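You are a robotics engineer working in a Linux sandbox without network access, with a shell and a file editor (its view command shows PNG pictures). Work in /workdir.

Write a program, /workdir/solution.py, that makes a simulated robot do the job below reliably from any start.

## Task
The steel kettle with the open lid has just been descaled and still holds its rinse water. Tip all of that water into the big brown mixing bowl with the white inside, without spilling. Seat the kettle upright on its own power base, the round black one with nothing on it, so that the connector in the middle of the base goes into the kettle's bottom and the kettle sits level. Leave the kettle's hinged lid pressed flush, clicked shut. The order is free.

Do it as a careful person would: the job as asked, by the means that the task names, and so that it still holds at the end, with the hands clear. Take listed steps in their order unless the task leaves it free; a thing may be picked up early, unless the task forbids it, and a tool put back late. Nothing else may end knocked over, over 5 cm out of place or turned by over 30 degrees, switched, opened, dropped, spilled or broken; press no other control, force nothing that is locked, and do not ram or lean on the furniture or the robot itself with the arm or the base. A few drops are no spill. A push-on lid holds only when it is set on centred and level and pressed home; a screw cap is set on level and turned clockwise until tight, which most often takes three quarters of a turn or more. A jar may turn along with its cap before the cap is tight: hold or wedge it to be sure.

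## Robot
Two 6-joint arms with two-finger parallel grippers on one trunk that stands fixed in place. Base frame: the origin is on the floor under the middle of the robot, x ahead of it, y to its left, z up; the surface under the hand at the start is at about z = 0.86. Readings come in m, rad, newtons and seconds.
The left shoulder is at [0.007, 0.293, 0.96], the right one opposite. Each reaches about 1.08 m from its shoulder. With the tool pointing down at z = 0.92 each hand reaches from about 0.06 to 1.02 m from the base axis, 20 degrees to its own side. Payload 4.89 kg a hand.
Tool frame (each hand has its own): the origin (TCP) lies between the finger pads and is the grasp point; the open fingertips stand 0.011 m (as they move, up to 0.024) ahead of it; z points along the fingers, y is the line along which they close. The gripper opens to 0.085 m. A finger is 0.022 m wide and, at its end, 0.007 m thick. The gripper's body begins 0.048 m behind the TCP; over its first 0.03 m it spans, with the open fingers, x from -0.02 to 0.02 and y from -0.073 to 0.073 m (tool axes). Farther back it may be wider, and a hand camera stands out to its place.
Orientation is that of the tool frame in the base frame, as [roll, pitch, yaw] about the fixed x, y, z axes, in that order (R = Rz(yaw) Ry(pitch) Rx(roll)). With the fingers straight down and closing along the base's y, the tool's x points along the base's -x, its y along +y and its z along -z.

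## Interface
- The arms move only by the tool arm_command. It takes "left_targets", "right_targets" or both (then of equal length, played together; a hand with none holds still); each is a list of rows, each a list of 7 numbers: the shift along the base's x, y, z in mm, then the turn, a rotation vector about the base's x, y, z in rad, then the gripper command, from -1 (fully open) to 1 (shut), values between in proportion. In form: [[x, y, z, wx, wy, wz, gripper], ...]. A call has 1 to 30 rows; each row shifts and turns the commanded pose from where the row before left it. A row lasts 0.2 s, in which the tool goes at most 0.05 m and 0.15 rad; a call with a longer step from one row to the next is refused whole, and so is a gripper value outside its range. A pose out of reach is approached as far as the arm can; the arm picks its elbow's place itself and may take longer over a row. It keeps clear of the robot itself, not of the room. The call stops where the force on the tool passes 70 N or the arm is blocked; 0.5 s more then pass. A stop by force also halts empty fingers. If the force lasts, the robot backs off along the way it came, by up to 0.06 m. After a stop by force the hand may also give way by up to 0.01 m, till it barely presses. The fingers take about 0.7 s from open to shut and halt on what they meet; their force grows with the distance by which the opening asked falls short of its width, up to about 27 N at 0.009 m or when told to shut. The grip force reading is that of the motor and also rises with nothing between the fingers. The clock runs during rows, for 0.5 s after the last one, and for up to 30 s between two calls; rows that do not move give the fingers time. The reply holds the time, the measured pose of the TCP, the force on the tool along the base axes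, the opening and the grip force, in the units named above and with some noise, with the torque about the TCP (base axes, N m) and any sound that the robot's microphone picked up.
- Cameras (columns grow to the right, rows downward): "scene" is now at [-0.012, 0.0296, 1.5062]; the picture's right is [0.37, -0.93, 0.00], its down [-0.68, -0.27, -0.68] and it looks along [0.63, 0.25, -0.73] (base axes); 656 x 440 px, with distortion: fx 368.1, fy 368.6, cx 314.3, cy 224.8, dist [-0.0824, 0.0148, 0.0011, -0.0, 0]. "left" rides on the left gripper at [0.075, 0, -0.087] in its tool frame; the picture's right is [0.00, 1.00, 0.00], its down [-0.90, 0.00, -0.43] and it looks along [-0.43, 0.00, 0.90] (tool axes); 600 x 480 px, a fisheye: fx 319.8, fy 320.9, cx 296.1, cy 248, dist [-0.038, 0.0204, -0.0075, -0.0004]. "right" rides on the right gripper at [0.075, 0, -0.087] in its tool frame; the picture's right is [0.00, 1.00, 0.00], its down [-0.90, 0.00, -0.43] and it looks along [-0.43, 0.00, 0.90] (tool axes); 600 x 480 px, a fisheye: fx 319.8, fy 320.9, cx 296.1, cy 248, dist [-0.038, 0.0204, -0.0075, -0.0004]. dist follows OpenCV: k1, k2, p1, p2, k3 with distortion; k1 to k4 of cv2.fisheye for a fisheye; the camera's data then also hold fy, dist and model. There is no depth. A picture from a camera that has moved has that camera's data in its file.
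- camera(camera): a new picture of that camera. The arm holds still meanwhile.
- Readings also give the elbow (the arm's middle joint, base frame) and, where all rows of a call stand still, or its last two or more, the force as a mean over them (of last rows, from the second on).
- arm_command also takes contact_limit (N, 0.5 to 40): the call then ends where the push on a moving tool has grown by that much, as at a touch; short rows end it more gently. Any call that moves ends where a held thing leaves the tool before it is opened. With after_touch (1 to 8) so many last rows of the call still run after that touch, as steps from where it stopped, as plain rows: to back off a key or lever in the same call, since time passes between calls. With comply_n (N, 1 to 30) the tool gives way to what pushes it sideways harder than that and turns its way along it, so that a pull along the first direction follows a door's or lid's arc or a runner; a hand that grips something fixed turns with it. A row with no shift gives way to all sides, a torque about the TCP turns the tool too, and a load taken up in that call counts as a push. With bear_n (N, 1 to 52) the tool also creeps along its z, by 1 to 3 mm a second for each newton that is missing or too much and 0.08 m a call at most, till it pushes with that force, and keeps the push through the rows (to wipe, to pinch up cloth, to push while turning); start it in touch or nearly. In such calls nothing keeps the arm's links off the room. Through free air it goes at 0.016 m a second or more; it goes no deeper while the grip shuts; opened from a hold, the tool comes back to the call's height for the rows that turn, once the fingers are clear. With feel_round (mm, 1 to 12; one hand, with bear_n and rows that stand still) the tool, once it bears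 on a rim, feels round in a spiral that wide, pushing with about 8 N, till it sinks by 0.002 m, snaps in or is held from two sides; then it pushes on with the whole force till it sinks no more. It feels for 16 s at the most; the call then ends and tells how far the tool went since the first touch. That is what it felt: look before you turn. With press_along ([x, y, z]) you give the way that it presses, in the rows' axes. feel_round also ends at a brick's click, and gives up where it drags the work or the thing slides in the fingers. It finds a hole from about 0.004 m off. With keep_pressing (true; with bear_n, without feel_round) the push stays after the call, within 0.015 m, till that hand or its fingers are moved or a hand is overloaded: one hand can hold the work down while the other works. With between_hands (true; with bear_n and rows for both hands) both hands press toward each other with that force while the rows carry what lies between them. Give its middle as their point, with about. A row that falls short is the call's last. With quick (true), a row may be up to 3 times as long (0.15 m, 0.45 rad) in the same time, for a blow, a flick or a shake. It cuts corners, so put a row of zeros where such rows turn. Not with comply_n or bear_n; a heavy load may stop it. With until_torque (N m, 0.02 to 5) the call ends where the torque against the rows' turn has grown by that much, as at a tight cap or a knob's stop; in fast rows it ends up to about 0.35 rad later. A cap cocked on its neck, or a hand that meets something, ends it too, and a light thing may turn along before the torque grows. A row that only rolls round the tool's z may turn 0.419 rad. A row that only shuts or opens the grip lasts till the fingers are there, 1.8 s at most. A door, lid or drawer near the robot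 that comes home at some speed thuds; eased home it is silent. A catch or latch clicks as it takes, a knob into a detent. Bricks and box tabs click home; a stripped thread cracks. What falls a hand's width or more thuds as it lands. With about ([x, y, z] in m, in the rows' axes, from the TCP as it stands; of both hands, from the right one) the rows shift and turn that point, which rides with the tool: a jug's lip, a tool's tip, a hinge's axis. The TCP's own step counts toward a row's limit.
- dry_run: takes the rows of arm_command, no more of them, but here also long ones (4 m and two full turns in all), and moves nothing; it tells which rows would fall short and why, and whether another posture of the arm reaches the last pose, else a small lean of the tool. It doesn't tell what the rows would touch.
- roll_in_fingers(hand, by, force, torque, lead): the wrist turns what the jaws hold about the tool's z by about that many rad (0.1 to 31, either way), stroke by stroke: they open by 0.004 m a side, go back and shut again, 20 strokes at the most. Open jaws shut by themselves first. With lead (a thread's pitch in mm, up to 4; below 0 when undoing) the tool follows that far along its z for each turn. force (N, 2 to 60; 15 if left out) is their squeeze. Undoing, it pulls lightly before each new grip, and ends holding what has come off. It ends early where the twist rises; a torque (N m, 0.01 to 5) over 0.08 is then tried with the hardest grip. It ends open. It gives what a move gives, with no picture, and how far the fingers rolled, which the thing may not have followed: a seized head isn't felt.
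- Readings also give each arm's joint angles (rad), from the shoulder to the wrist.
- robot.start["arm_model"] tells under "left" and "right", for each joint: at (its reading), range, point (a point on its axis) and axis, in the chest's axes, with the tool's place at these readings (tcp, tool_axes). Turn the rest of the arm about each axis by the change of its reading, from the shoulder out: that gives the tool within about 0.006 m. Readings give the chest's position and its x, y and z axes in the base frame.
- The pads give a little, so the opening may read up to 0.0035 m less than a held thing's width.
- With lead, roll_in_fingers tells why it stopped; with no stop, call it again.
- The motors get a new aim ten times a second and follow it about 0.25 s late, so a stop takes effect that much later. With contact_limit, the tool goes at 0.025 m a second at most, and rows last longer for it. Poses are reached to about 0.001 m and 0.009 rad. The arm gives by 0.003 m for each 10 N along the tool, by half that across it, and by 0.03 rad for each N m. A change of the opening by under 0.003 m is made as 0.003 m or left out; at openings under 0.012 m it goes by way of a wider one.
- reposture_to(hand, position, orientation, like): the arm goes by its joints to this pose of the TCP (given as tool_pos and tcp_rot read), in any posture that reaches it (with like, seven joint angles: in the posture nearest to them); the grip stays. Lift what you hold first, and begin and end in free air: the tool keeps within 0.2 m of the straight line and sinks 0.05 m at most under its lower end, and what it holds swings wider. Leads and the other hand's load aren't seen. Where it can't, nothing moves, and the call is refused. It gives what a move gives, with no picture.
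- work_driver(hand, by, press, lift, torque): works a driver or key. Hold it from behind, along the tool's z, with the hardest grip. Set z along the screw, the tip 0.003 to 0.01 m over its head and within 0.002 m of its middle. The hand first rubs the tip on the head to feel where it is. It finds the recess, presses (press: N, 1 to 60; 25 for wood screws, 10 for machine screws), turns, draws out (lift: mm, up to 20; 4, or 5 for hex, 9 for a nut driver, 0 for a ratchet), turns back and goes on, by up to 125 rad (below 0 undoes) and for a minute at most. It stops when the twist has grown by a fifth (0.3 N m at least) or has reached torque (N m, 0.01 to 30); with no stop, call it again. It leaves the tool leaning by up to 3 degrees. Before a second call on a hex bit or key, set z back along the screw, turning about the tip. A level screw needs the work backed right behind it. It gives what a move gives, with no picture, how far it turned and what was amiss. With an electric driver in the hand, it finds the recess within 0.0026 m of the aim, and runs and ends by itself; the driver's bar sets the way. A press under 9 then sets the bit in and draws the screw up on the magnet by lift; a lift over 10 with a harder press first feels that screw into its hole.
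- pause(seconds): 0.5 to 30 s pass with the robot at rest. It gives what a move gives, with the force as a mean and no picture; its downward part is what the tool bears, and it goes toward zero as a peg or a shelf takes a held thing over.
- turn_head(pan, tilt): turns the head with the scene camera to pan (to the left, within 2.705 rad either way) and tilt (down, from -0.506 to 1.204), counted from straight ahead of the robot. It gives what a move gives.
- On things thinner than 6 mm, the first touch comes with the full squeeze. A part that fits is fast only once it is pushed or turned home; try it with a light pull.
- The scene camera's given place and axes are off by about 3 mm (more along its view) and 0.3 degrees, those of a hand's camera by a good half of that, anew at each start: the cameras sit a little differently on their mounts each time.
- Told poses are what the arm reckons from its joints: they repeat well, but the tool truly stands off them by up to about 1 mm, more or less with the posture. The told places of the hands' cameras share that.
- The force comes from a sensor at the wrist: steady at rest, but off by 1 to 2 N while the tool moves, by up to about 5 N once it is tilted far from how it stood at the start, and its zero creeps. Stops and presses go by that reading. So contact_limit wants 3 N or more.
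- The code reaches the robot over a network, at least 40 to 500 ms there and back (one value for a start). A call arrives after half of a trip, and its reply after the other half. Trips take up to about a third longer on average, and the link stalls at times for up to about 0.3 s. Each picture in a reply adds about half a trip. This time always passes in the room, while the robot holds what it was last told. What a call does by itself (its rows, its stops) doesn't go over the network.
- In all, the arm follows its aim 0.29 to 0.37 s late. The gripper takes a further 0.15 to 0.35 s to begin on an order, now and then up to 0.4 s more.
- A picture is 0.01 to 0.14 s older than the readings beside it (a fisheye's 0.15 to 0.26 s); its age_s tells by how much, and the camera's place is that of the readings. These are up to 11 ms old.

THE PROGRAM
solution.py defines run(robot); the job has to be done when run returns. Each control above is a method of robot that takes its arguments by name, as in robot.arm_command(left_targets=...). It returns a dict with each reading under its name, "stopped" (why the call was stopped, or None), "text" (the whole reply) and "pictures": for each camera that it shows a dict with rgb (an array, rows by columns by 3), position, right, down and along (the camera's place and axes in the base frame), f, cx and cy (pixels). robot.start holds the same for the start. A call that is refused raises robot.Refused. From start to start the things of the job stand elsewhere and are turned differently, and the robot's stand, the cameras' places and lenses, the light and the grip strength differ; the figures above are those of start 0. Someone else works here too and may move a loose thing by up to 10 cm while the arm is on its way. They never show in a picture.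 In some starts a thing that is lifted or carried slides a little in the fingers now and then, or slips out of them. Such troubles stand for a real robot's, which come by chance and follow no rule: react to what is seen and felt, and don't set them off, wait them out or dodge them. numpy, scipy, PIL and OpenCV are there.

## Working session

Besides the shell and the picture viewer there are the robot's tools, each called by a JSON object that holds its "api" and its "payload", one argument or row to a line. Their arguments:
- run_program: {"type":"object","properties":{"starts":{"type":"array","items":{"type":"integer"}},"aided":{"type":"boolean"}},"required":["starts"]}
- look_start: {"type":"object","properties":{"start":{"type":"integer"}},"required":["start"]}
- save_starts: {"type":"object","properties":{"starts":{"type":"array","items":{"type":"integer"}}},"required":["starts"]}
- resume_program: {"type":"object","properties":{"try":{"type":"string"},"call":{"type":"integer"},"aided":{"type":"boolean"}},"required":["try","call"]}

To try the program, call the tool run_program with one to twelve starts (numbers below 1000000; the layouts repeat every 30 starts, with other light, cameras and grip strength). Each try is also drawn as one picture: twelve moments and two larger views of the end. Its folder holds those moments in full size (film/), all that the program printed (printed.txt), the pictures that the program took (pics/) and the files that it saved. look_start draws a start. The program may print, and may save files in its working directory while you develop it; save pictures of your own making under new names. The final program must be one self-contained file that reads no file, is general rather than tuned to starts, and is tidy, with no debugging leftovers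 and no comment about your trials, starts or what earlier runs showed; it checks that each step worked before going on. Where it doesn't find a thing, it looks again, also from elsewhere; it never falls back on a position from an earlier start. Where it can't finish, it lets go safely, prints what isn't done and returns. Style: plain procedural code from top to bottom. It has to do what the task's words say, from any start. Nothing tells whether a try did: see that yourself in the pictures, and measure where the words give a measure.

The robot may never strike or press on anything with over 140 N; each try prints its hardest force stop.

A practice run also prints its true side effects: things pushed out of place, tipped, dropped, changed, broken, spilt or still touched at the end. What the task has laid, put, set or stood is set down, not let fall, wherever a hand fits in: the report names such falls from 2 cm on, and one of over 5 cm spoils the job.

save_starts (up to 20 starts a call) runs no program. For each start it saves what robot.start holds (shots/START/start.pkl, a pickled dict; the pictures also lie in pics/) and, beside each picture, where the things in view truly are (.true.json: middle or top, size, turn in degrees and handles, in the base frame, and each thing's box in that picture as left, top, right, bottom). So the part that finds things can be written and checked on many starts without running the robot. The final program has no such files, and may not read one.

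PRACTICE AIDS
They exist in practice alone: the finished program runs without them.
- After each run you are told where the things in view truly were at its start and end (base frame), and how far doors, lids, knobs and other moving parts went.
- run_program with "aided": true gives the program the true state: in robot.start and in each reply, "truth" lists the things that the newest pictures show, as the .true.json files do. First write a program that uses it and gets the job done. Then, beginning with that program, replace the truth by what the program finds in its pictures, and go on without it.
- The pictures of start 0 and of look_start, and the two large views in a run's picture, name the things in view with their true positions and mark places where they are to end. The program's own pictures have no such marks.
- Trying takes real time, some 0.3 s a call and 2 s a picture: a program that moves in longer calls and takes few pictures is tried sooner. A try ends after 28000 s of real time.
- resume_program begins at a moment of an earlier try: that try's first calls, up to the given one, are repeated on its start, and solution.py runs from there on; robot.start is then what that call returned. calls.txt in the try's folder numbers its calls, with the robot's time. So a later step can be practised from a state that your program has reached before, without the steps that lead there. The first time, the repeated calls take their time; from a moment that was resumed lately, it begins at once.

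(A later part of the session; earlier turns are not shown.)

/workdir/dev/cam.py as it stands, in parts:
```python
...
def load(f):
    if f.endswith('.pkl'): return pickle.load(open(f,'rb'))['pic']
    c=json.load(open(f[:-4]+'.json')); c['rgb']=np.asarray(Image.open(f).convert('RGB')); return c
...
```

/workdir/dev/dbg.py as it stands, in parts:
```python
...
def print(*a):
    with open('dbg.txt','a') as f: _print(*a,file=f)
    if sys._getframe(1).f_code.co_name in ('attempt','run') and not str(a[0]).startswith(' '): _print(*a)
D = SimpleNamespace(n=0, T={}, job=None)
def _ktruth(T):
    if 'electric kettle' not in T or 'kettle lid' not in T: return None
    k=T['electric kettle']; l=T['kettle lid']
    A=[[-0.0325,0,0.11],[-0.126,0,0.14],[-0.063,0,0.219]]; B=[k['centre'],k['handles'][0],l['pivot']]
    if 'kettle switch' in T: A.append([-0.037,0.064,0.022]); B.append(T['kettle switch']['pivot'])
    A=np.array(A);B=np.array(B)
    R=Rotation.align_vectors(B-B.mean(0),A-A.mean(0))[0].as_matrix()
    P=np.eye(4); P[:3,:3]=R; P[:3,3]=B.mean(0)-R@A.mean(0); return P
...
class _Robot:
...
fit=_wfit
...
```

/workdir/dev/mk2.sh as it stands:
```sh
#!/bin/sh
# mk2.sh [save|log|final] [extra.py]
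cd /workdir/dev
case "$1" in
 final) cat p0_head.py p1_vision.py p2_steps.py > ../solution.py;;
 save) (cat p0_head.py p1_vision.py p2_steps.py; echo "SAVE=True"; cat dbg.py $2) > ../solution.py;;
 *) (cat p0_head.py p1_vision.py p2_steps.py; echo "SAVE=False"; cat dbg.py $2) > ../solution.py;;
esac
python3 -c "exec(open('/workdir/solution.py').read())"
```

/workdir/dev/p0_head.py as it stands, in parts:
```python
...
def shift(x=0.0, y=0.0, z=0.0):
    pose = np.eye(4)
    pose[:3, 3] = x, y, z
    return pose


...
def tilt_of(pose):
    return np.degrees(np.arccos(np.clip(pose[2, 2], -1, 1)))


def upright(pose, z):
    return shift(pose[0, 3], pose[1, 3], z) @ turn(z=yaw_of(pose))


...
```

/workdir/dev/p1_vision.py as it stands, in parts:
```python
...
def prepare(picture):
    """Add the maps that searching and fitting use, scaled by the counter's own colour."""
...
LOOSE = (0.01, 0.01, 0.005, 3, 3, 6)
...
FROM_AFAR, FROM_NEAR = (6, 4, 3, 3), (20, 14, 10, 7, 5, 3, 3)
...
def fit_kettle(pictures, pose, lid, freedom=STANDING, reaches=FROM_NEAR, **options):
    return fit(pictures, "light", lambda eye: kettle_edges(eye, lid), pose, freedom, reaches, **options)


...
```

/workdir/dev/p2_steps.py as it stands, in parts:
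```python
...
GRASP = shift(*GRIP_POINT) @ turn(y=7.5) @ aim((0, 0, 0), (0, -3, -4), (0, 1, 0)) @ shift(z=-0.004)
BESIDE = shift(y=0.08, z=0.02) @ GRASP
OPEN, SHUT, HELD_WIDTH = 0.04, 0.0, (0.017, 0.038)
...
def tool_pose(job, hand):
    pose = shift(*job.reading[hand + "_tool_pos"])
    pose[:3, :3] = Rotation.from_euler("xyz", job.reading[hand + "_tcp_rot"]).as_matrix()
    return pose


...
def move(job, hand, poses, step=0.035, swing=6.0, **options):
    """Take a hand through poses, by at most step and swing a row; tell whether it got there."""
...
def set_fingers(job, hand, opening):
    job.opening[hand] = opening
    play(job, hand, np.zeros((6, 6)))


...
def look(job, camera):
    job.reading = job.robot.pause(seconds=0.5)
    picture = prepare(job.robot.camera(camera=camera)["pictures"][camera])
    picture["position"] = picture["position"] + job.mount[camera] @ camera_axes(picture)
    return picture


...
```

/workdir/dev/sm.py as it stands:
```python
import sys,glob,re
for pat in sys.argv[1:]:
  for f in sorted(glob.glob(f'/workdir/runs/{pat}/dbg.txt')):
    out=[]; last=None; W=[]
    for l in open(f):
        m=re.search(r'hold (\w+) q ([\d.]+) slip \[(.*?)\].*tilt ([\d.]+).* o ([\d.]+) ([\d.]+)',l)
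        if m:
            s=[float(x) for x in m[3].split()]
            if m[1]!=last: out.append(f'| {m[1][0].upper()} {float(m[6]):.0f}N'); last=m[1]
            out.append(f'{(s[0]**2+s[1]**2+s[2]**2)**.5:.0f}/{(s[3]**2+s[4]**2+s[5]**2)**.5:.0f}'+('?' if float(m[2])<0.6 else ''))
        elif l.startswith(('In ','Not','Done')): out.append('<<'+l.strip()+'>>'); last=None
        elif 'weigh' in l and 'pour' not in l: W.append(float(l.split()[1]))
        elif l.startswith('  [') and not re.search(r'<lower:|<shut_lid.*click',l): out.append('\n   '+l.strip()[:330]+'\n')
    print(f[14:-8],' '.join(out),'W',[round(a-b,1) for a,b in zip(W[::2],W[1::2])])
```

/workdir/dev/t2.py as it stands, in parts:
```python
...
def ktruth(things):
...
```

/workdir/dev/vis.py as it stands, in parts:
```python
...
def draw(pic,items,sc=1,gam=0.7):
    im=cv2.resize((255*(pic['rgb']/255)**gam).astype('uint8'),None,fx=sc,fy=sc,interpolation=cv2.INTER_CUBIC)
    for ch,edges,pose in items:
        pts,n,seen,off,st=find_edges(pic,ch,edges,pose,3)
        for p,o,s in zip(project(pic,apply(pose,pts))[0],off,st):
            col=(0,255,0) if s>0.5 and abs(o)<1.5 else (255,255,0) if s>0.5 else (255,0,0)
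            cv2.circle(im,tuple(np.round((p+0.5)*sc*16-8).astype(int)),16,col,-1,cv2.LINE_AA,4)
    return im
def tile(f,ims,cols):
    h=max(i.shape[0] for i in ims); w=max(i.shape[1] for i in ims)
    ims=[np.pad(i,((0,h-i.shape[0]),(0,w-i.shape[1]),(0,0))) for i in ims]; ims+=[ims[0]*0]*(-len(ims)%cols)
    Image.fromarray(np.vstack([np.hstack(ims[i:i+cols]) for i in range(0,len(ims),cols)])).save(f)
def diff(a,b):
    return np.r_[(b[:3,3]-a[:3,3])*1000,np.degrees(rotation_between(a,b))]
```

{"api": "run_program", "payload": {
  "starts": [45,49,40,35,38,36,34,33],
  "aided": true
}}

```text
start 45: the program ran to its end; ended at 411 s after 200 calls; force stops 0; side effects: none; picture: runs/018_start45/film.png
truly, at the start (base frame, m): electric kettle middle [0.44, -0.133, 0.97], turned -90.0 degrees; mixing bowl middle [0.476, 0.345, 0.91], turned 83.0 degrees; kettle base top [0.71, -0.325, 0.877], turned -90.0 degrees; kettle lid middle [0.441, -0.154, 1.138], turned to 81.8 degrees (shut 0.0, open 82.0); kettle switch middle [0.342, -0.157, 0.882], turned to 0.0 degrees (shut 0.0, open 14.0); coffee pot switch middle [0.608, -0.112, 0.898], turned to -0.0 degrees (shut 0.0, open 14.0); jam cupboard door middle [0.575, -0.194, 1.678], turned to 0.0 degrees (shut 0.0, open 100.0)
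truly, at the end (base frame, m): electric kettle middle [0.712, -0.354, 0.986], turned -81.0 degrees; mixing bowl middle [0.476, 0.345, 0.91], turned 83.0 degrees; kettle base top [0.71, -0.325, 0.877], turned -90.0 degrees; kettle lid middle [0.708, -0.326, 1.095], turned to -0.0 degrees (shut 0.0, open 82.0)
truly, parts that move: kettle lid turns from 0 (shut) to 82 (open) degrees: 81.8 at the start, 0 to 81.8 on the way, -0 at the end; kettle switch turns from 0 (shut) to 14 (open) degrees: 0 at the start, 0 to 0 on the way, 0 at the end; coffee pot switch turns from 0 (shut) to 14 (open) degrees: -0 at the start, -0 to -0 on the way, -0 at the end; jam cupboard door turns from 0 (shut) to 100 (open) degrees: 0 at the start, 0 to 0 on the way, 0 at the end; top stack drawer slides from 0 (shut) to 351 (open) mm: 0 at the start, 0 to 0 on the way, 0 at the end; cup cupboard door turns from 0 (shut) to 100 (open) degrees: 0 at the start, 0 to 0 on the way, 0 at the end; front left hob knob turns from 0 (shut) to 160 (open) degrees: 0 at the start, 0 to 0 on the way, 0 at the end; back left hob knob turns from 0 (shut) to 160 (open) degrees: 0 at the start, 0 to 0 on the way, 0 at the end
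In seat_kettle: the kettle has slid in the fingers.
In seat_kettle: the right hand did not get where it was sent.
Done.

start 49: the program ran to its end; ended at 318 s after 139 calls; force stops 0; side effects: none; picture: runs/018_start49/film.png
truly, at the start (base frame, m): electric kettle middle [0.44, -0.082, 0.97], turned -90.0 degrees; mixing bowl middle [0.452, 0.394, 0.91], turned -43.0 degrees; kettle base top [0.71, -0.275, 0.877], turned -90.0 degrees; kettle lid middle [0.441, -0.104, 1.138], turned to 81.8 degrees (shut 0.0, open 82.0); kettle switch middle [0.342, -0.106, 0.882], turned to 0.0 degrees (shut 0.0, open 14.0)
truly, at the end (base frame, m): electric kettle middle [0.716, -0.304, 0.986], turned -80.0 degrees; mixing bowl middle [0.452, 0.394, 0.91], turned -43.0 degrees; kettle base top [0.71, -0.275, 0.877], turned -90.0 degrees; kettle lid middle [0.712, -0.275, 1.095], turned to -0.0 degrees (shut 0.0, open 82.0)
truly, parts that move: kettle lid turns from 0 (shut) to 82 (open) degrees: 81.8 at the start, -0 to 81.8 on the way, -0 at the end; kettle switch turns from 0 (shut) to 14 (open) degrees: 0 at the start, 0 to 0 on the way, 0 at the end; coffee pot switch turns from 0 (shut) to 14 (open) degrees: -0 at the start, -0 to -0 on the way, -0 at the end; jam cupboard door turns from 0 (shut) to 100 (open) degrees: 0 at the start, 0 to 0 on the way, 0 at the end; top stack drawer slides from 0 (shut) to 351 (open) mm: 0 at the start, 0 to 0 on the way, 0 at the end; front left hob knob turns from 0 (shut) to 160 (open) degrees: 0 at the start, 0 to 0 on the way, 0 at the end; back left hob knob turns from 0 (shut) to 160 (open) degrees: 0 at the start, 0 to 0 on the way, 0 at the end
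In seat_kettle: the right hand did not get where it was sent.
Not done: seating the kettle on its base.

start 40: the program ran to its end; ended at 473 s after 212 calls; force stops 0; side effects: none; picture: runs/018_start40/film.png
truly, at the start (base frame, m): electric kettle middle [0.49, -0.033, 0.97], turned -90.0 degrees; mixing bowl middle [0.596, 0.545, 0.91], turned 80.0 degrees; kettle base top [0.76, -0.225, 0.877], turned -90.0 degrees; kettle lid middle [0.491, -0.054, 1.138], turned to 81.8 degrees (shut 0.0, open 82.0); kettle switch middle [0.392, -0.057, 0.882], turned to 0.0 degrees (shut 0.0, open 14.0)
truly, at the end (base frame, m): electric kettle middle [0.763, -0.255, 0.986], turned -81.0 degrees; mixing bowl middle [0.596, 0.545, 0.91], turned 80.0 degrees; kettle base top [0.76, -0.225, 0.877], turned -90.0 degrees; kettle lid middle [0.759, -0.227, 1.095], turned to -0.0 degrees (shut 0.0, open 82.0)
truly, parts that move: kettle lid turns from 0 (shut) to 82 (open) degrees: 81.8 at the start, 0 to 81.8 on the way, -0 at the end; kettle switch turns from 0 (shut) to 14 (open) degrees: 0 at the start, 0 to 0 on the way, 0 at the end; coffee pot switch turns from 0 (shut) to 14 (open) degrees: -0 at the start, -0 to -0 on the way, -0 at the end; jam cupboard door turns from 0 (shut) to 100 (open) degrees: 0 at the start, 0 to 0 on the way, 0 at the end; top stack drawer slides from 0 (shut) to 351 (open) mm: 0 at the start, 0 to 0 on the way, 0 at the end; cup cupboard door turns from 0 (shut) to 100 (open) degrees: 0 at the start, 0 to 0 on the way, 0 at the end; front left hob knob turns from 0 (shut) to 160 (open) degrees: 0 at the start, 0 to 0 on the way, 0 at the end; back left hob knob turns from 0 (shut) to 160 (open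) degrees: 0 at the start, 0 to 0 on the way, 0 at the end
In seat_kettle: the kettle has slid in the fingers.
In seat_kettle: the kettle has slid in the fingers.
Done.

start 35: the program ran to its end; ended at 283 s after 136 calls; force stops 0; side effects: none; picture: runs/018_start35/film.png
truly, at the start (base frame, m): electric kettle middle [0.54, -0.032, 0.97], turned -90.0 degrees; mixing bowl middle [0.543, 0.417, 0.91], turned 172.0 degrees; kettle base top [0.81, -0.225, 0.877], turned -90.0 degrees; kettle lid middle [0.541, -0.054, 1.138], turned to 81.8 degrees (shut 0.0, open 82.0); kettle switch middle [0.442, -0.056, 0.882], turned to 0.0 degrees (shut 0.0, open 14.0)
truly, at the end (base frame, m): electric kettle middle [0.819, -0.257, 0.986], turned -78.0 degrees; mixing bowl middle [0.543, 0.417, 0.91], turned 172.0 degrees; kettle base top [0.81, -0.225, 0.877], turned -90.0 degrees; kettle lid middle [0.813, -0.229, 1.095], turned to -0.0 degrees (shut 0.0, open 82.0)
truly, parts that move: kettle lid turns from 0 (shut) to 82 (open) degrees: 81.8 at the start, -0 to 81.8 on the way, -0 at the end; kettle switch turns from 0 (shut) to 14 (open) degrees: 0 at the start, 0 to 0 on the way, 0 at the end; coffee pot switch turns from 0 (shut) to 14 (open) degrees: -0 at the start, -0 to -0 on the way, -0 at the end; jam cupboard door turns from 0 (shut) to 100 (open) degrees: 0 at the start, 0 to 0 on the way, 0 at the end; top stack drawer slides from 0 (shut) to 351 (open) mm: 0 at the start, 0 to 0 on the way, 0 at the end; front left hob knob turns from 0 (shut) to 160 (open) degrees: 0 at the start, 0 to 0 on the way, 0 at the end; back left hob knob turns from 0 (shut) to 160 (open) degrees: 0 at the start, 0 to 0 on the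 way, 0 at the end
In seat_kettle: the right hand did not get where it was sent.
Not done: seating the kettle on its base.

start 38: the program ran to its end; ended at 322 s after 135 calls; force stops 0; side effects: none; picture: runs/018_start38/film.png
truly, at the start (base frame, m): electric kettle middle [0.49, -0.133, 0.97], turned -90.0 degrees; mixing bowl middle [0.547, 0.283, 0.91], turned -83.0 degrees; kettle base top [0.76, -0.325, 0.877], turned -90.0 degrees; kettle lid middle [0.491, -0.154, 1.138], turned to 81.8 degrees (shut 0.0, open 82.0); kettle switch middle [0.392, -0.157, 0.882], turned to 0.0 degrees (shut 0.0, open 14.0)
truly, at the end (base frame, m): electric kettle middle [0.763, -0.357, 0.986], turned -81.0 degrees; mixing bowl middle [0.547, 0.283, 0.91], turned -83.0 degrees; kettle base top [0.76, -0.325, 0.877], turned -90.0 degrees; kettle lid middle [0.759, -0.328, 1.095], turned to -0.0 degrees (shut 0.0, open 82.0)
truly, parts that move: kettle lid turns from 0 (shut) to 82 (open) degrees: 81.8 at the start, 0 to 81.8 on the way, -0 at the end; kettle switch turns from 0 (shut) to 14 (open) degrees: 0 at the start, 0 to 0 on the way, 0 at the end; coffee pot switch turns from 0 (shut) to 14 (open) degrees: -0 at the start, -0 to -0 on the way, -0 at the end; jam cupboard door turns from 0 (shut) to 100 (open) degrees: 0 at the start, 0 to 0 on the way, 0 at the end; top stack drawer slides from 0 (shut) to 351 (open) mm: 0 at the start, 0 to 0 on the way, 0 at the end; front left hob knob turns from 0 (shut) to 160 (open) degrees: 0 at the start, 0 to 0 on the way, 0 at the end; back left hob knob turns from 0 (shut) to 160 (open) degrees: 0 at the start, 0 to 0 on the way, 0 at the end
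Done.

start 36: the program ran to its end; ended at 286 s after 133 calls; force stops 0; side effects: none; picture: runs/018_start36/film.png
truly, at the start (base frame, m): electric kettle middle [0.54, -0.083, 0.97], turned -90.0 degrees; mixing bowl middle [0.611, 0.384, 0.91], turned -177.0 degrees; kettle base top [0.81, -0.275, 0.877], turned -90.0 degrees; kettle lid middle [0.541, -0.104, 1.138], turned to 81.8 degrees (shut 0.0, open 82.0); kettle switch middle [0.442, -0.107, 0.882], turned to 0.0 degrees (shut 0.0, open 14.0)
truly, at the end (base frame, m): electric kettle middle [0.814, -0.305, 0.986], turned -81.0 degrees; mixing bowl middle [0.611, 0.384, 0.91], turned -177.0 degrees; kettle base top [0.81, -0.275, 0.877], turned -90.0 degrees; kettle lid middle [0.81, -0.276, 1.095], turned to -0.0 degrees (shut 0.0, open 82.0)
truly, parts that move: kettle lid turns from 0 (shut) to 82 (open) degrees: 81.8 at the start, -0 to 81.8 on the way, -0 at the end; kettle switch turns from 0 (shut) to 14 (open) degrees: 0 at the start, 0 to 0 on the way, 0 at the end; jam cupboard door turns from 0 (shut) to 100 (open) degrees: 0 at the start, 0 to 0 on the way, 0 at the end; coffee pot switch turns from 0 (shut) to 14 (open) degrees: -0 at the start, -0 to -0 on the way, -0 at the end; top stack drawer slides from 0 (shut) to 351 (open) mm: 0 at the start, 0 to 0 on the way, 0 at the end; cup cupboard door turns from 0 (shut) to 100 (open) degrees: 0 at the start, 0 to 0 on the way, 0 at the end; front left hob knob turns from 0 (shut) to 160 (open) degrees: 0 at the start, 0 to 0 on the way, 0 at the end; back left hob knob turns from 0 (shut) to 160 (open) degrees: 0 at the start, 0 to 0 on the way, 0 at the end
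Done.

start 34: the program ran to its end; ended at 290 s after 132 calls; force stops 0; side effects: none; picture: runs/018_start34/film.png
truly, at the start (base frame, m): electric kettle middle [0.49, -0.033, 0.97], turned -90.0 degrees; mixing bowl middle [0.608, 0.536, 0.91], turned -74.0 degrees; kettle base top [0.76, -0.225, 0.877], turned -90.0 degrees; kettle lid middle [0.491, -0.054, 1.138], turned to 81.8 degrees (shut 0.0, open 82.0); kettle switch middle [0.392, -0.057, 0.882], turned to 0.0 degrees (shut 0.0, open 14.0)
truly, at the end (base frame, m): electric kettle middle [0.765, -0.257, 0.986], turned -80.0 degrees; mixing bowl middle [0.608, 0.536, 0.91], turned -74.0 degrees; kettle base top [0.76, -0.225, 0.877], turned -90.0 degrees; kettle lid middle [0.76, -0.228, 1.095], turned to -0.0 degrees (shut 0.0, open 82.0)
truly, parts that move: kettle lid turns from 0 (shut) to 82 (open) degrees: 81.8 at the start, -0 to 81.8 on the way, -0 at the end; kettle switch turns from 0 (shut) to 14 (open) degrees: 0 at the start, 0 to 0 on the way, 0 at the end; coffee pot switch turns from 0 (shut) to 14 (open) degrees: -0 at the start, -0 to -0 on the way, -0 at the end; jam cupboard door turns from 0 (shut) to 100 (open) degrees: 0 at the start, 0 to 0 on the way, 0 at the end; top stack drawer slides from 0 (shut) to 351 (open) mm: 0 at the start, 0 to 0 on the way, 0 at the end; cup cupboard door turns from 0 (shut) to 100 (open) degrees: 0 at the start, 0 to 0 on the way, 0 at the end; front left hob knob turns from 0 (shut) to 160 (open) degrees: 0 at the start, 0 to 0 on the way, 0 at the end; back left hob knob turns from 0 (shut) to 160 (open) degrees: 0 at the start, 0 to 0 on the way, 0 at the end
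Done.

start 33: the program ran to its end; ended at 292 s after 136 calls; force stops 0; side effects: none; picture: runs/018_start33/film.png
truly, at the start (base frame, m): electric kettle middle [0.49, -0.133, 0.97], turned -90.0 degrees; mixing bowl middle [0.518, 0.272, 0.91], turned 165.0 degrees; kettle base top [0.76, -0.325, 0.877], turned -90.0 degrees; kettle lid middle [0.491, -0.154, 1.138], turned to 81.8 degrees (shut 0.0, open 82.0); kettle switch middle [0.392, -0.157, 0.882], turned to 0.0 degrees (shut 0.0, open 14.0)
truly, at the end (base frame, m): electric kettle middle [0.763, -0.357, 0.986], turned -81.0 degrees; mixing bowl middle [0.518, 0.272, 0.91], turned 165.0 degrees; kettle base top [0.76, -0.325, 0.877], turned -90.0 degrees; kettle lid middle [0.759, -0.328, 1.095], turned to -0.0 degrees (shut 0.0, open 82.0)
truly, parts that move: kettle lid turns from 0 (shut) to 82 (open) degrees: 81.8 at the start, -0 to 81.8 on the way, -0 at the end; kettle switch turns from 0 (shut) to 14 (open) degrees: 0 at the start, 0 to 0 on the way, 0 at the end; coffee pot switch turns from 0 (shut) to 14 (open) degrees: -0 at the start, -0 to -0 on the way, -0 at the end; jam cupboard door turns from 0 (shut) to 100 (open) degrees: 0 at the start, 0 to 0 on the way, 0 at the end; top stack drawer slides from 0 (shut) to 351 (open) mm: 0 at the start, 0 to 0 on the way, 0 at the end; front left hob knob turns from 0 (shut) to 160 (open) degrees: 0 at the start, 0 to 0 on the way, 0 at the end; back left hob knob turns from 0 (shut) to 160 (open) degrees: 0 at the start, 0 to 0 on the way, 0 at the end
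Done.
```

```bash
cd /workdir; python3 dev/sm.py '018_*'
```

```text
018_start33 | L 29N 2/2 3/2 2/2 3/3 2/4 2/3 | R 29N 2/1 8/2 11/2 11/2 11/2 11/3 <<Done.>> W [8.9]
018_start34 | L 24N 3/1 1/0 2/3 3/3 9/6 7/5 | R 25N 1/0 11/2 12/2 12/2 12/2 <<Done.>> W [8.6]
018_start35 | L 43N 4/1 6/1 5/1 5/1 5/2 16/4 | R 43N 8/9 8/9 9/8 8/8 8/9 
   [130] t=263 play:449<move:464<go:471 right [0.8326, -0.351, 1.0142] F [-0.3, -1.6, -0.9] o 0.04 stopped in row 20 (right hand): the force on the tool changed by as much as was asked; the commanded pose now  []
 <<In seat_kettle: the right hand did not get where it was sent.>> <<Not done: seating the kettle on its base.>> W [7.7]
018_start36 | L 44N 1/2 2/1 1/2 1/2 2/3 2/3 | R 44N 1/1 1/1 2/1 1/1 1/1 <<Done.>> W [8.4]
018_start38 | L 26N 1/1 2/1 2/2 6/3 5/5 4/5 | R 26N 1/1 2/1 5/2 5/2 5/2 4/2 <<Done.>> W [9.2]
018_start40 | L 28N 2/1 0/1 3/3 3/3 3/4 9/5 | R 28N 14/3 <<In seat_kettle: the kettle has slid in the fingers.>> | R 27N 14/3 27/1 <<In seat_kettle: the kettle has slid in the fingers.>> | R 28N 27/1 2/1 3/1 8/2 8/2 8/2 8/2 <<Done.>> W [8.5]
018_start45 | L 35N 1/1 4/2 16/5 19/6 17/7 17/7 | R 35N 17/5 <<In seat_kettle: the kettle has slid in the fingers.>> | R 35N 17/5 
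   [141] t=304 play:449<move:464<go:471 right [0.4377, -0.2248, 1.0011] F [0.2, -0.5, 0.4] o 0.04 stopped in row 18 (right hand): the force on the tool changed by as much as was asked; the commanded pose now  []
 <<In seat_kettle: the right hand did not get where it was sent.>> | R 35N 2/1 2/1 3/2 3/2 3/2 4/1 <<Done.>> W [9.5]
018_start49 | L 41N 1/2 1/2 1/3 1/3 2/4 2/3 | R 41N 3/0 2/0 3/1 4/1 3/1 3/1 
   [133] t=298 play:449<move:464<go:471 right [0.7263, -0.3973, 1.0139] F [-1.9, 1.6, -0.7] o 0.04 stopped in row 19 (right hand): the force on the tool changed by as much as was asked; the commanded pose now  []
 <<In seat_kettle: the right hand did not get where it was sent.>> <<Not done: seating the kettle on its base.>> W [8.9]
```

```bash
cd /workdir; for s in 35 49; do tail -8 runs/018_start$s/dbg.txt | cut -c1-220; echo; done; grep -B3 -A1 "row 18" runs/018_start45/dbg.txt | cut -c1-220; for f in runs/01[5678]*/dbg.txt; do grep "kettle right" $f | tail -1 | cut -c1-120 | sed "s|^|${f:5:12} |"; done
```

```text
#28 [121] t=247 hold right q 0.79 slip [ 2.6 -1.7  7.6  6.4 -1.3 -5.3] at [ 809.5 -227.3  891.9] tilt 0.2 err [-0.2  0.   0.   0.3 -0.1  0.6] o 0.0241 42.5 Fz -9.6
  [122] t=250 play:449<move:464<lower:636 right [0.8312, -0.3496, 1.0242] F [0.4, -2.5, -6.5] o 0.0241 stopped in row 12 (right hand): the force on the tool changed by as much as was asked; the commanded pose now  []
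#29 [124] t=251 hold right q 0.76 slip [ 2.8 -1.8  7.6  6.5 -1.2 -5.4] at [ 808.9 -226.7  876.7] tilt 0.6 err [ 0.7 -1.2 -0.1 -0.1 -0.3  0.1] o 0.0241 43.2 Fz -8.5
#30 [129] t=258 kettle right q 0.69 moved [ 1.  -0.2  0.4] err [ 1.3 -0.5 -4.4 -0.7  1.4 -0.1] lid -0.0
  [130] t=263 play:449<move:464<go:471 right [0.8326, -0.351, 1.0142] F [-0.3, -1.6, -0.9] o 0.04 stopped in row 20 (right hand): the force on the tool changed by as much as was asked; the commanded pose now  []
In seat_kettle: the right hand did not get where it was sent.
    ^^^ [130] t=263
Not done: seating the kettle on its base.

#29 [124] t=276 hold right q 0.76 slip [ 0.7  2.4  2.3 -0.2 -0.7  0.8] at [ 709.5 -275.4  892.6] tilt 0.3 err [ 1.4  0.8 -1.4  0.3 -0.7  0.6] o 0.0248 41.2 Fz -9.5
  [125] t=280 play:449<move:464<lower:636 right [0.7252, -0.3988, 1.0175] F [-1.6, 2.3, -7.3] o 0.0244 stopped in row 14 (right hand): the force on the tool changed by as much as was asked; the commanded pose now  []
#30 [127] t=282 hold right q 0.72 slip [ 0.5  2.4  1.7  0.1 -0.6  0.6] at [ 709.4 -274.1  874.9] tilt 0.2 err [ 1.6 -0.2 -1.7 -0.2 -0.3  0. ] o 0.0244 40.9 Fz -7.7
#31 [132] t=292 kettle right q 0.66 moved [-0.3  2.2 -0.1] err [ 1.7  0.6 -4.7 -0.5  1.1  0.4] lid -0.0
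  [133] t=298 play:449<move:464<go:471 right [0.7263, -0.3973, 1.0139] F [-1.9, 1.6, -0.7] o 0.04 stopped in row 19 (right hand): the force on the tool changed by as much as was asked; the commanded pose now  []
In seat_kettle: the right hand did not get where it was sent.
    ^^^ [133] t=298
Not done: seating the kettle on its base.

#29 [133] t=287 base radial [ 714.4 -320.9] q 0.87 true [0.71, -0.325, 0.871]
#30 [137] t=296 kettle right q 0.86 moved [-0.9 -4.2  0.3] err [-0.9 -0.7  0.  -0.  -0.1  0.1] lid -0.0
#31 [140] t=299 kettle right q 0.88 moved [ 0.9 -0.2 -0.3] err [-0.  -0.9  0.  -0.  -0.1 -0.2] lid -0.0
  [141] t=304 play:449<move:464<go:471 right [0.4377, -0.2248, 1.0011] F [0.2, -0.5, 0.4] o 0.04 stopped in row 18 (right hand): the force on the tool changed by as much as was asked; the commanded pose now  []
In seat_kettle: the right hand did not get where it was sent.
015_start15/ #51 [220] t=437 kettle right q 0.63 moved [ 0.1  0.8 -0.7] err [-0.1 -0.  -2.4 -0.5  0.5  0.4] lid -0.0
015_start19/ #33 [137] t=268 kettle right q 0.64 moved [ 0.4 -0.3  0.4] err [ 0.6 -0.8 -1.9 -0.5  0.2  0.5] lid -0.0
015_start4/d #32 [134] t=282 kettle right q 0.67 moved [-0.   0.4 -0.1] err [ 0.3 -1.2 -3.5 -0.3  0.7 -0.1] lid -0.0
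015_start5/d #32 [135] t=281 kettle right q 0.69 moved [-0.2  0.1  0.4] err [ 0.9 -0.3 -1.2  0.1  0.1  0.6] lid -0.0
015_start6/d #31 [131] t=300 kettle right q 0.69 moved [3.1 0.8 1.1] err [ 2.3  0.  -0.3  0.1  0.2  0.1] lid -0.0
016_start10/ #24 [107] t=233 kettle right q 0.88 moved [ 0.8  0.4 -0.4] err [ 0.5 -0.2 -0.  -0.  -0.  -0.3] lid -0.0
016_start11/ #31 [131] t=293 kettle right q 0.63 moved [-0.5 -1.4 -0.3] err [-0.8 -2.6 -3.2 -0.7  0.4 -0. ] lid -0.0
016_start12/ #31 [131] t=277 kettle right q 0.67 moved [-0.6  1.9 -0.6] err [ 1.   1.2 -2.9 -0.   0.3  0.6] lid -0.0
016_start13/ #32 [134] t=304 kettle right q 0.67 moved [-0.3  1.4 -0.7] err [-0.6 -0.5 -2.5 -0.3  0.6  0.6] lid -0.0
016_start14/ #33 [137] t=302 kettle right q 0.63 moved [ 0.1  2.5 -0.8] err [ 1.3  0.7 -2.8 -0.1  0.1  0.6] lid -0.0
016_start16/ #32 [135] t=274 kettle right q 0.67 moved [-0.5  1.  -0.8] err [ 0.4 -0.2 -1.  -0.1 -0.1  0.4] lid -0.0
016_start17/ #44 [184] t=364 kettle right q 0.71 moved [-0.2 -0.3  0.3] err [ 0.1 -0.6 -1.9 -0.2  0.4  0.2] lid -0.0
016_start18/ #33 [137] t=285 kettle right q 0.66 moved [-0.4  1.9 -0.4] err [ 0.2  0.3 -2.1 -0.   0.6  0.5] lid -0.0
016_start2/d #31 [131] t=335 kettle right q 0.63 moved [ 0.  -0.1  0.6] err [ 2.6 -1.1 -2.3 -0.5  0.3  0.7] lid -0.0
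016_start7/d #31 [132] t=278 kettle right q 0.66 moved [-0.2 -0.2 -0.6] err [-1.7  0.1 -2.1 -0.3  0.3  0.6] lid -0.0
016_start8/d #42 [178] t=387 kettle right q 0.64 moved [ 0.4 -0.6  0.3] err [ 0.8 -0.5 -1.7 -0.3  0.6 -0.1] lid -0.0
017_start10/ #34 [141] t=271 kettle right q 0.70 moved [-0.2 -0.8  0.4] err [ 0.3  0.2 -0.5  0.1  0.2  0.4] lid -0.0
017_start15/ #32 [135] t=270 kettle right q 0.65 moved [ 0.5  4.  -0.8] err [ 0.2  1.8 -4.  -0.2  0.7  1.1] lid -0.0
017_start17/ #31 [133] t=273 kettle right q 0.69 moved [-0.6  1.4 -0.4] err [ 0.5 -0.6 -2.2 -0.   0.2  0.1] lid -0.0
017_start19/ #31 [132] t=263 kettle right q 0.65 moved [-0.2  0.8 -0.4] err [ 1.  -1.  -2.5 -0.4  0.2  0.3] lid -0.0
017_start5/d #32 [136] t=279 kettle right q 0.70 moved [ 0.6 -0.3  0.2] err [ 0.8 -0.1 -1.6 -0.1  0.1  0.5] lid -0.0
017_start8/d #41 [179] t=400 kettle right q 0.64 moved [0.1 0.5 0.2] err [ 1.2 -0.1 -2.6 -0.3  0.4  0.3] lid -0.0
018_start33/ #31 [133] t=278 kettle right q 0.66 moved [ 0.1  0.7 -0.7] err [ 1.3 -1.2 -2.  -0.3  0.4  0.2] lid -0.0
018_start34/ #30 [129] t=276 kettle right q 0.64 moved [-0.3  0.5 -0. ] err [-0.6  1.1 -2.3 -0.2  0.5  0.9] lid -0.0
018_start35/ #30 [129] t=258 kettle right q 0.69 moved [ 1.  -0.2  0.4] err [ 1.3 -0.5 -4.4 -0.7  1.4 -0.1] lid -0.0
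018_start36/ #30 [130] t=273 kettle right q 0.62 moved [-0.1  2.2 -0.6] err [ 1.2  0.9 -0.7  0.3  0.2  0.6] lid -0.0
018_start38/ #31 [132] t=307 kettle right q 0.63 moved [-0.4  0.6 -0.6] err [-0.1 -0.  -2.3 -0.1  0.8  0.3] lid -0.0
018_start40/ #49 [209] t=457 kettle right q 0.63 moved [-0.4  0.8 -0.8] err [-0.7  0.2 -2.6 -0.   0.8  0.2] lid -0.0
018_start45/ #46 [197] t=398 kettle right q 0.61 moved [-0.3  1.5 -0.8] err [ 0.2  0.7 -3.4 -0.3  0.7  0.8] lid -0.0
018_start49/ #31 [132] t=292 kettle right q 0.66 moved [-0.3  2.2 -0.1] err [ 1.7  0.6 -4.7 -0.5  1.1  0.4] lid -0.0
```

```bash
cd /workdir/dev; cat > x3.py <<'E'

def run(robot):
    robot=_Robot(robot)
    job = SimpleNamespace(robot=robot, reading=robot.start, opening={"left": OPEN, "right": OPEN}, clicks=0,
                          kettle=None, lid=0.0, stand=None, on_base=False, carrier=None, hold=GRASP, way_back=[])
    job.mount={k:np.zeros(3) for k in ('left','right','scene')}
    h='right'
    for op,dx,dz in ((0.04,0,0),(0.04,0.003,0),(0.04,-0.003,0),(0.04,0,-0.005),(0.04,0,0.005),(0.034,0,0),(0.034,0.003,0)):
        look(job,h); K=_ktruth(D.T); K=upright(K,0.86)
        if op!=job.opening[h]: set_fingers(job,h,op)
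        move(job,h,[K@shift(dx,0.045,dz)@GRASP,K@shift(dx,0.014,dz)@GRASP],step=0.005)
        job.reading=robot.pause(seconds=0.5); F0=np.array(job.reading[h+'_contact_force']); T0=np.array(job.reading[h+'_torque'])
        out=[]
        for y in np.arange(0.012,-0.0101,-0.002):
            move(job,h,[K@shift(dx,y,dz)@GRASP],step=0.005)
            job.reading=robot.pause(seconds=0.5); F=(np.array(job.reading[h+'_contact_force'])-F0); T=np.array(job.reading[h+'_torque'])-T0
            P=np.linalg.inv(K)@tool_pose(job,h); out.append(round(float(np.linalg.norm(F)),1))
            if np.linalg.norm(F)>2.5: break
        Rt=tool_pose(job,h)[:3,:3]
        print(op,dx,dz,'y',round(y,3),'tcp-GRASP',(P[:3,3]-GRASP[:3,3])*1000,'F kettle',K[:3,:3].T@F,'F tool',Rt.T@F,'T tool x1000',Rt.T@T*1000,out)
        move(job,h,[K@shift(dx,0.045,dz)@GRASP,K@BESIDE],step=0.008)
E
./mk2.sh log x3.py; cat > h3.py <<'E'
from t2 import *
exec(open('p2_steps.py').read())
ke=kettle_edges
fs=[sorted(glob.glob(r+'/snap*_right.pkl'))[-1] for r in sorted(glob.glob('/workdir/runs/01[56]_*')) if '016_start10' not in r]
ims=[]
for name,flt in (('all',lambda r:r),('z>1',lambda r:r[r[:,0,2]>0.001]),('z>22',lambda r:r[r[:,0,2]>0.022]),('z>30',lambda r:r[r[:,0,2]>0.03])):
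    E=[]
    for f in fs:
        d=pickle.load(open(f,'rb')); K=upright(ktruth(d['T'].values())[0],0.876); pic=prepare(d['pic'])
        P,q=fit([pic],'light',lambda e:flt(ke(e,0.0)),d['kettle'],LOOSE,FROM_NEAR); e=diff(np.eye(4),np.linalg.inv(K)@P); E.append([*e,tilt_of(P),q*10])
        if name=='all' and len(ims)<2: ims.append(draw(pic,[('light',lambda e:ke(e,0.0),K)],sc=1.5,gam=0.5))
    E=np.array(E); print(name,len(E),'mean',E.mean(0),'sd',E.std(0),'max',abs(E).max(0))
tile('/tmp/a.png',ims,2)
E
python3 h3.py
```

```text
all 15 mean [-0.4 -0.4 -2.2  0.5  0.2  0.4  0.5  6.6] sd [0.8 1.1 0.8 0.2 0.2 0.3 0.2 0.2] max [2.5 2.4 3.4 0.7 0.5 0.7 0.8 7.1]
z>1 15 mean [-0.4 -0.4 -2.2  0.5  0.2  0.4  0.6  7.7] sd [0.8 1.1 0.8 0.2 0.2 0.3 0.2 0.3] max [2.4 2.5 3.4 0.9 0.5 0.7 0.9 8.4]
z>22 15 mean [-0.2 -1.2 -1.7  0.  -0.   0.3  0.3  7.4] sd [0.9 1.4 0.8 0.3 0.2 0.3 0.2 0.5] max [2.4 4.2 2.9 0.6 0.4 0.6 0.6 8. ]
z>30 15 mean [-0.3 -2.3 -2.1 -0.1  0.   0.   0.4  7.2] sd [1.1 2.  1.1 0.4 0.2 0.4 0.3 0.6] max [2.6 6.7 4.2 1.  0.5 0.8 1.  8.4]
```

{"api": "resume_program", "payload": {
  "try": "018_start45",
  "call": 140,
  "aided": true
}}

```text
start 45: the program ran to its end; ended at 473 s after 144 calls; force stops 0; side effects: none; picture: runs/019_start45/film.png
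truly, at the start (base frame, m): electric kettle middle [0.44, -0.133, 0.97], turned -90.0 degrees; mixing bowl middle [0.476, 0.345, 0.91], turned 83.0 degrees; kettle base top [0.71, -0.325, 0.877], turned -90.0 degrees; kettle lid middle [0.441, -0.154, 1.138], turned to 81.8 degrees (shut 0.0, open 82.0); kettle switch middle [0.342, -0.157, 0.882], turned to 0.0 degrees (shut 0.0, open 14.0); coffee pot switch middle [0.608, -0.112, 0.898], turned to -0.0 degrees (shut 0.0, open 14.0); jam cupboard door middle [0.575, -0.194, 1.678], turned to 0.0 degrees (shut 0.0, open 100.0)
truly, at the end (base frame, m): electric kettle middle [0.448, -0.125, 0.97], turned -87.0 degrees; mixing bowl middle [0.476, 0.345, 0.91], turned 83.0 degrees; kettle base top [0.71, -0.325, 0.877], turned -90.0 degrees; kettle lid middle [0.448, -0.096, 1.079], turned to -0.0 degrees (shut 0.0, open 82.0); kettle switch middle [0.351, -0.153, 0.882], turned to 0.0 degrees (shut 0.0, open 14.0); coffee pot switch middle [0.608, -0.112, 0.898], turned to -0.0 degrees (shut 0.0, open 14.0); top stack drawer middle [0.503, -0.214, 0.707], slid to 0.0 (shut 0.0, open 0.351); electric coffee pot middle [0.7, -0.112, 0.961], turned -78.0 degrees; kettle base middle [0.71, -0.325, 0.871], turned -102.0 degrees; coffee pot base middle [0.69, -0.065, 0.871], turned -78.0 degrees
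truly, parts that move: kettle lid turns from 0 (shut) to 82 (open) degrees: 81.8 at the start, 0 to 81.8 on the way, -0 at the end; kettle switch turns from 0 (shut) to 14 (open) degrees: 0 at the start, 0 to 0 on the way, 0 at the end; coffee pot switch turns from 0 (shut) to 14 (open) degrees: -0 at the start, -0 to -0 on the way, -0 at the end; jam cupboard door turns from 0 (shut) to 100 (open) degrees: 0 at the start, 0 to 0 on the way, 0 at the end; top stack drawer slides from 0 (shut) to 351 (open) mm: 0 at the start, 0 to 0 on the way, 0 at the end
0.04 0 0 y 0.0 tcp-GRASP [ 0.1 -0.4  0.9] F kettle [-2.6  0.9  1.8] F tool [-0.1 -2.8 -1.7] T tool x1000 [-312.5   -7.1   34.5] [0.6, 0.4, 0.6, 0.4, 0.6, 0.0, 3.3]
0.04 0.003 0 y 0.002 tcp-GRASP [3.3 1.5 0.4] F kettle [-2.2  2.   1.8] F tool [ 0.7 -2.4 -2.4] T tool x1000 [-273.2  -65.1    2.9] [0.5, 0.4, 0.3, 2.3, 1.7, 3.5]
0.04 -0.003 0 y -0.01 tcp-GRASP [-2.7 -9.7  0.1] F kettle [-2.2  2.3  1.6] F tool [ 1.  -2.4 -2.4] T tool x1000 [-302.4 -134.9  -40.4] [0.2, 1.1, 0.9, 0.4, 0.4, 0.7, 0.5, 0.9, 0.4, 0.5, 1.6, 3.6]
0.04 0 -0.005 y 0.002 tcp-GRASP [ 0.1  2.6 -4.5] F kettle [-2.4  1.9  0.5] F tool [ 1.4 -2.5 -1.3] T tool x1000 [-185.2  -75.3  -50.3] [0.4, 0.4, 0.3, 0.3, 0.4, 3.1]
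0.04 0 0.005 y -0.004 tcp-GRASP [-0.1 -4.3  5.1] F kettle [-1.6  2.   0.6] F tool [ 1.3 -1.7 -1.5] T tool x1000 [-183.2 -113.6  -32. ] [0.5, 0.5, 0.4, 0.3, 0.3, 0.6, 0.3, 1.8, 2.6]
0.034 0 0 y -0.004 tcp-GRASP [ 0.2 -3.8 -0.3] F kettle [-2.2  1.4  1.7] F tool [ 0.3 -2.4 -2. ] T tool x1000 [-297.8   17.1    5.1] [0.7, 0.5, 0.6, 0.5, 0.5, 0.4, 0.4, 1.3, 3.1]
0.034 0.003 0 y 0.004 tcp-GRASP [ 3.1  4.4 -0.1] F kettle [-2.   1.5  0.3] F tool [ 1.2 -2.1 -0.9] T tool x1000 [-158.7  -80.4  -31.1] [0.3, 0.2, 0.5, 0.3, 2.5]
```

View /tmp/a.png

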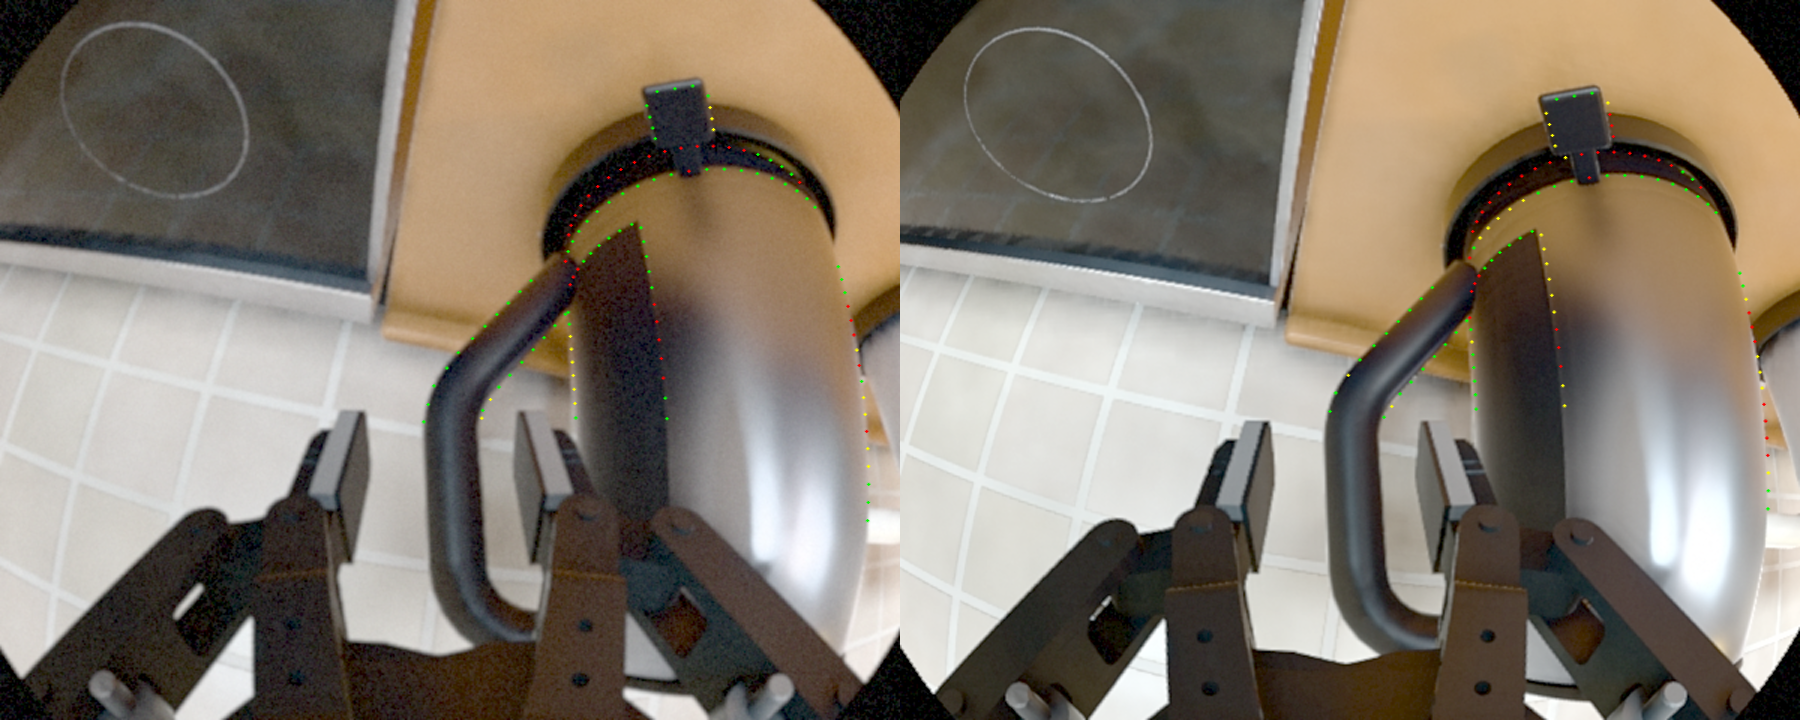

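```bash
cd /workdir/dev; cat > h4.py <<'E'
from t2 import *
exec(open('p2_steps.py').read())
E=[];E0=[]
for r in sorted(glob.glob('/workdir/runs/01[56]_*')):
    if '016_start10' in r: continue
    S=[pickle.load(open(f,'rb')) for f in sorted(glob.glob(r+'/snap*_right.pkl'))]
    g=[d for d in S if 'grip_handle' in d['who']][-1]; d=S[-2]
    pic=prepare(g['pic']); st=fit_kettle([pic],g['kettle'],0.0)[0]; lo=fit_kettle([pic],st,0.0,LOOSE)[0]; bias=np.linalg.inv(lo)@st
    K=ktruth(d['T'].values())[0]; pic=prepare(d['pic'])
    P,q=fit_kettle([pic],tool_pose(SimpleNamespace(reading=d['r']),'right')@np.linalg.inv(d['hold']),0.0,LOOSE); C=P@bias
    print(r[14:].ljust(12),'true',round(K[2,3]*1000-876,1),round(tilt_of(K),1),'raw',round(P[2,3]*1000-876,1),round(tilt_of(P),1),'corr',round(C[2,3]*1000-876,1),round(tilt_of(C),1),diff(K,C),round(q,2))
E
python3 h4.py
```

```text
015_start15  true -0.1 0.2 raw -0.5 0.4 corr 0.5 0.2 [-1.6  0.2  0.6  0.3 -0.1  1. ] 0.72
015_start19  true 0.2 0.4 raw -0.6 0.2 corr 0.7 0.4 [-0.7 -1.4  0.5  0.1 -0.2  0.7] 0.82
015_start4   true -0.0 0.4 raw -2.2 0.1 corr 0.2 0.4 [-1.  -1.2  0.2  0.4 -0.2  0.3] 0.75
015_start5   true 0.4 0.3 raw -0.7 0.6 corr 0.4 0.6 [ 0.2 -0.5  0.   0.3 -0.3  0.5] 0.78
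015_start6   true 2.1 1.9 raw 2.6 1.5 corr 3.0 1.6 [ 1.2  0.7  0.9  0.6 -0.3  0.5] 0.79
016_start11  true 0.4 0.3 raw -1.9 0.4 corr 1.0 0.8 [-2.7 -2.   0.6  0.5  0.   0.8] 0.71
016_start12  true 0.1 0.1 raw -1.5 0.5 corr 0.4 0.4 [-0.2  0.1  0.3  0.4 -0.2  0.8] 0.72
016_start13  true 0.0 0.1 raw -1.5 0.1 corr 0.3 0.5 [-1.5 -1.   0.3  0.4 -0.1  0.9] 0.74
016_start14  true -0.1 0.2 raw -0.4 0.1 corr 0.8 0.3 [-0.9 -0.1  0.9  0.4 -0.3  0.7] 0.75
016_start16  true 0.1 0.2 raw -0.6 0.1 corr 0.9 0.6 [-0.4  0.   0.8  0.4 -0.3  0.9] 0.77
016_start17  true 0.1 0.1 raw -1.0 0.1 corr 0.5 0.5 [ 0.2 -0.5  0.3  0.4 -0.1 -0. ] 0.8
016_start18  true 0.6 0.5 raw -0.5 0.2 corr 0.8 0.4 [ 0.  -0.8  0.2  0.2 -0.2  0.2] 0.72
016_start2   true 0.3 0.4 raw 0.5 0.4 corr 0.6 0.6 [ 1.6 -0.2  0.3  0.3 -0.4  0.7] 0.72
016_start7   true 0.3 0.4 raw -1.1 0.3 corr 0.8 0.8 [-1.8  0.3  0.5  0.6 -0.5  1. ] 0.75
016_start8   true 0.3 0.6 raw 0.0 0.3 corr 1.7 0.4 [-0.9  0.1  1.4  0.6 -0.2  1. ] 0.77
```

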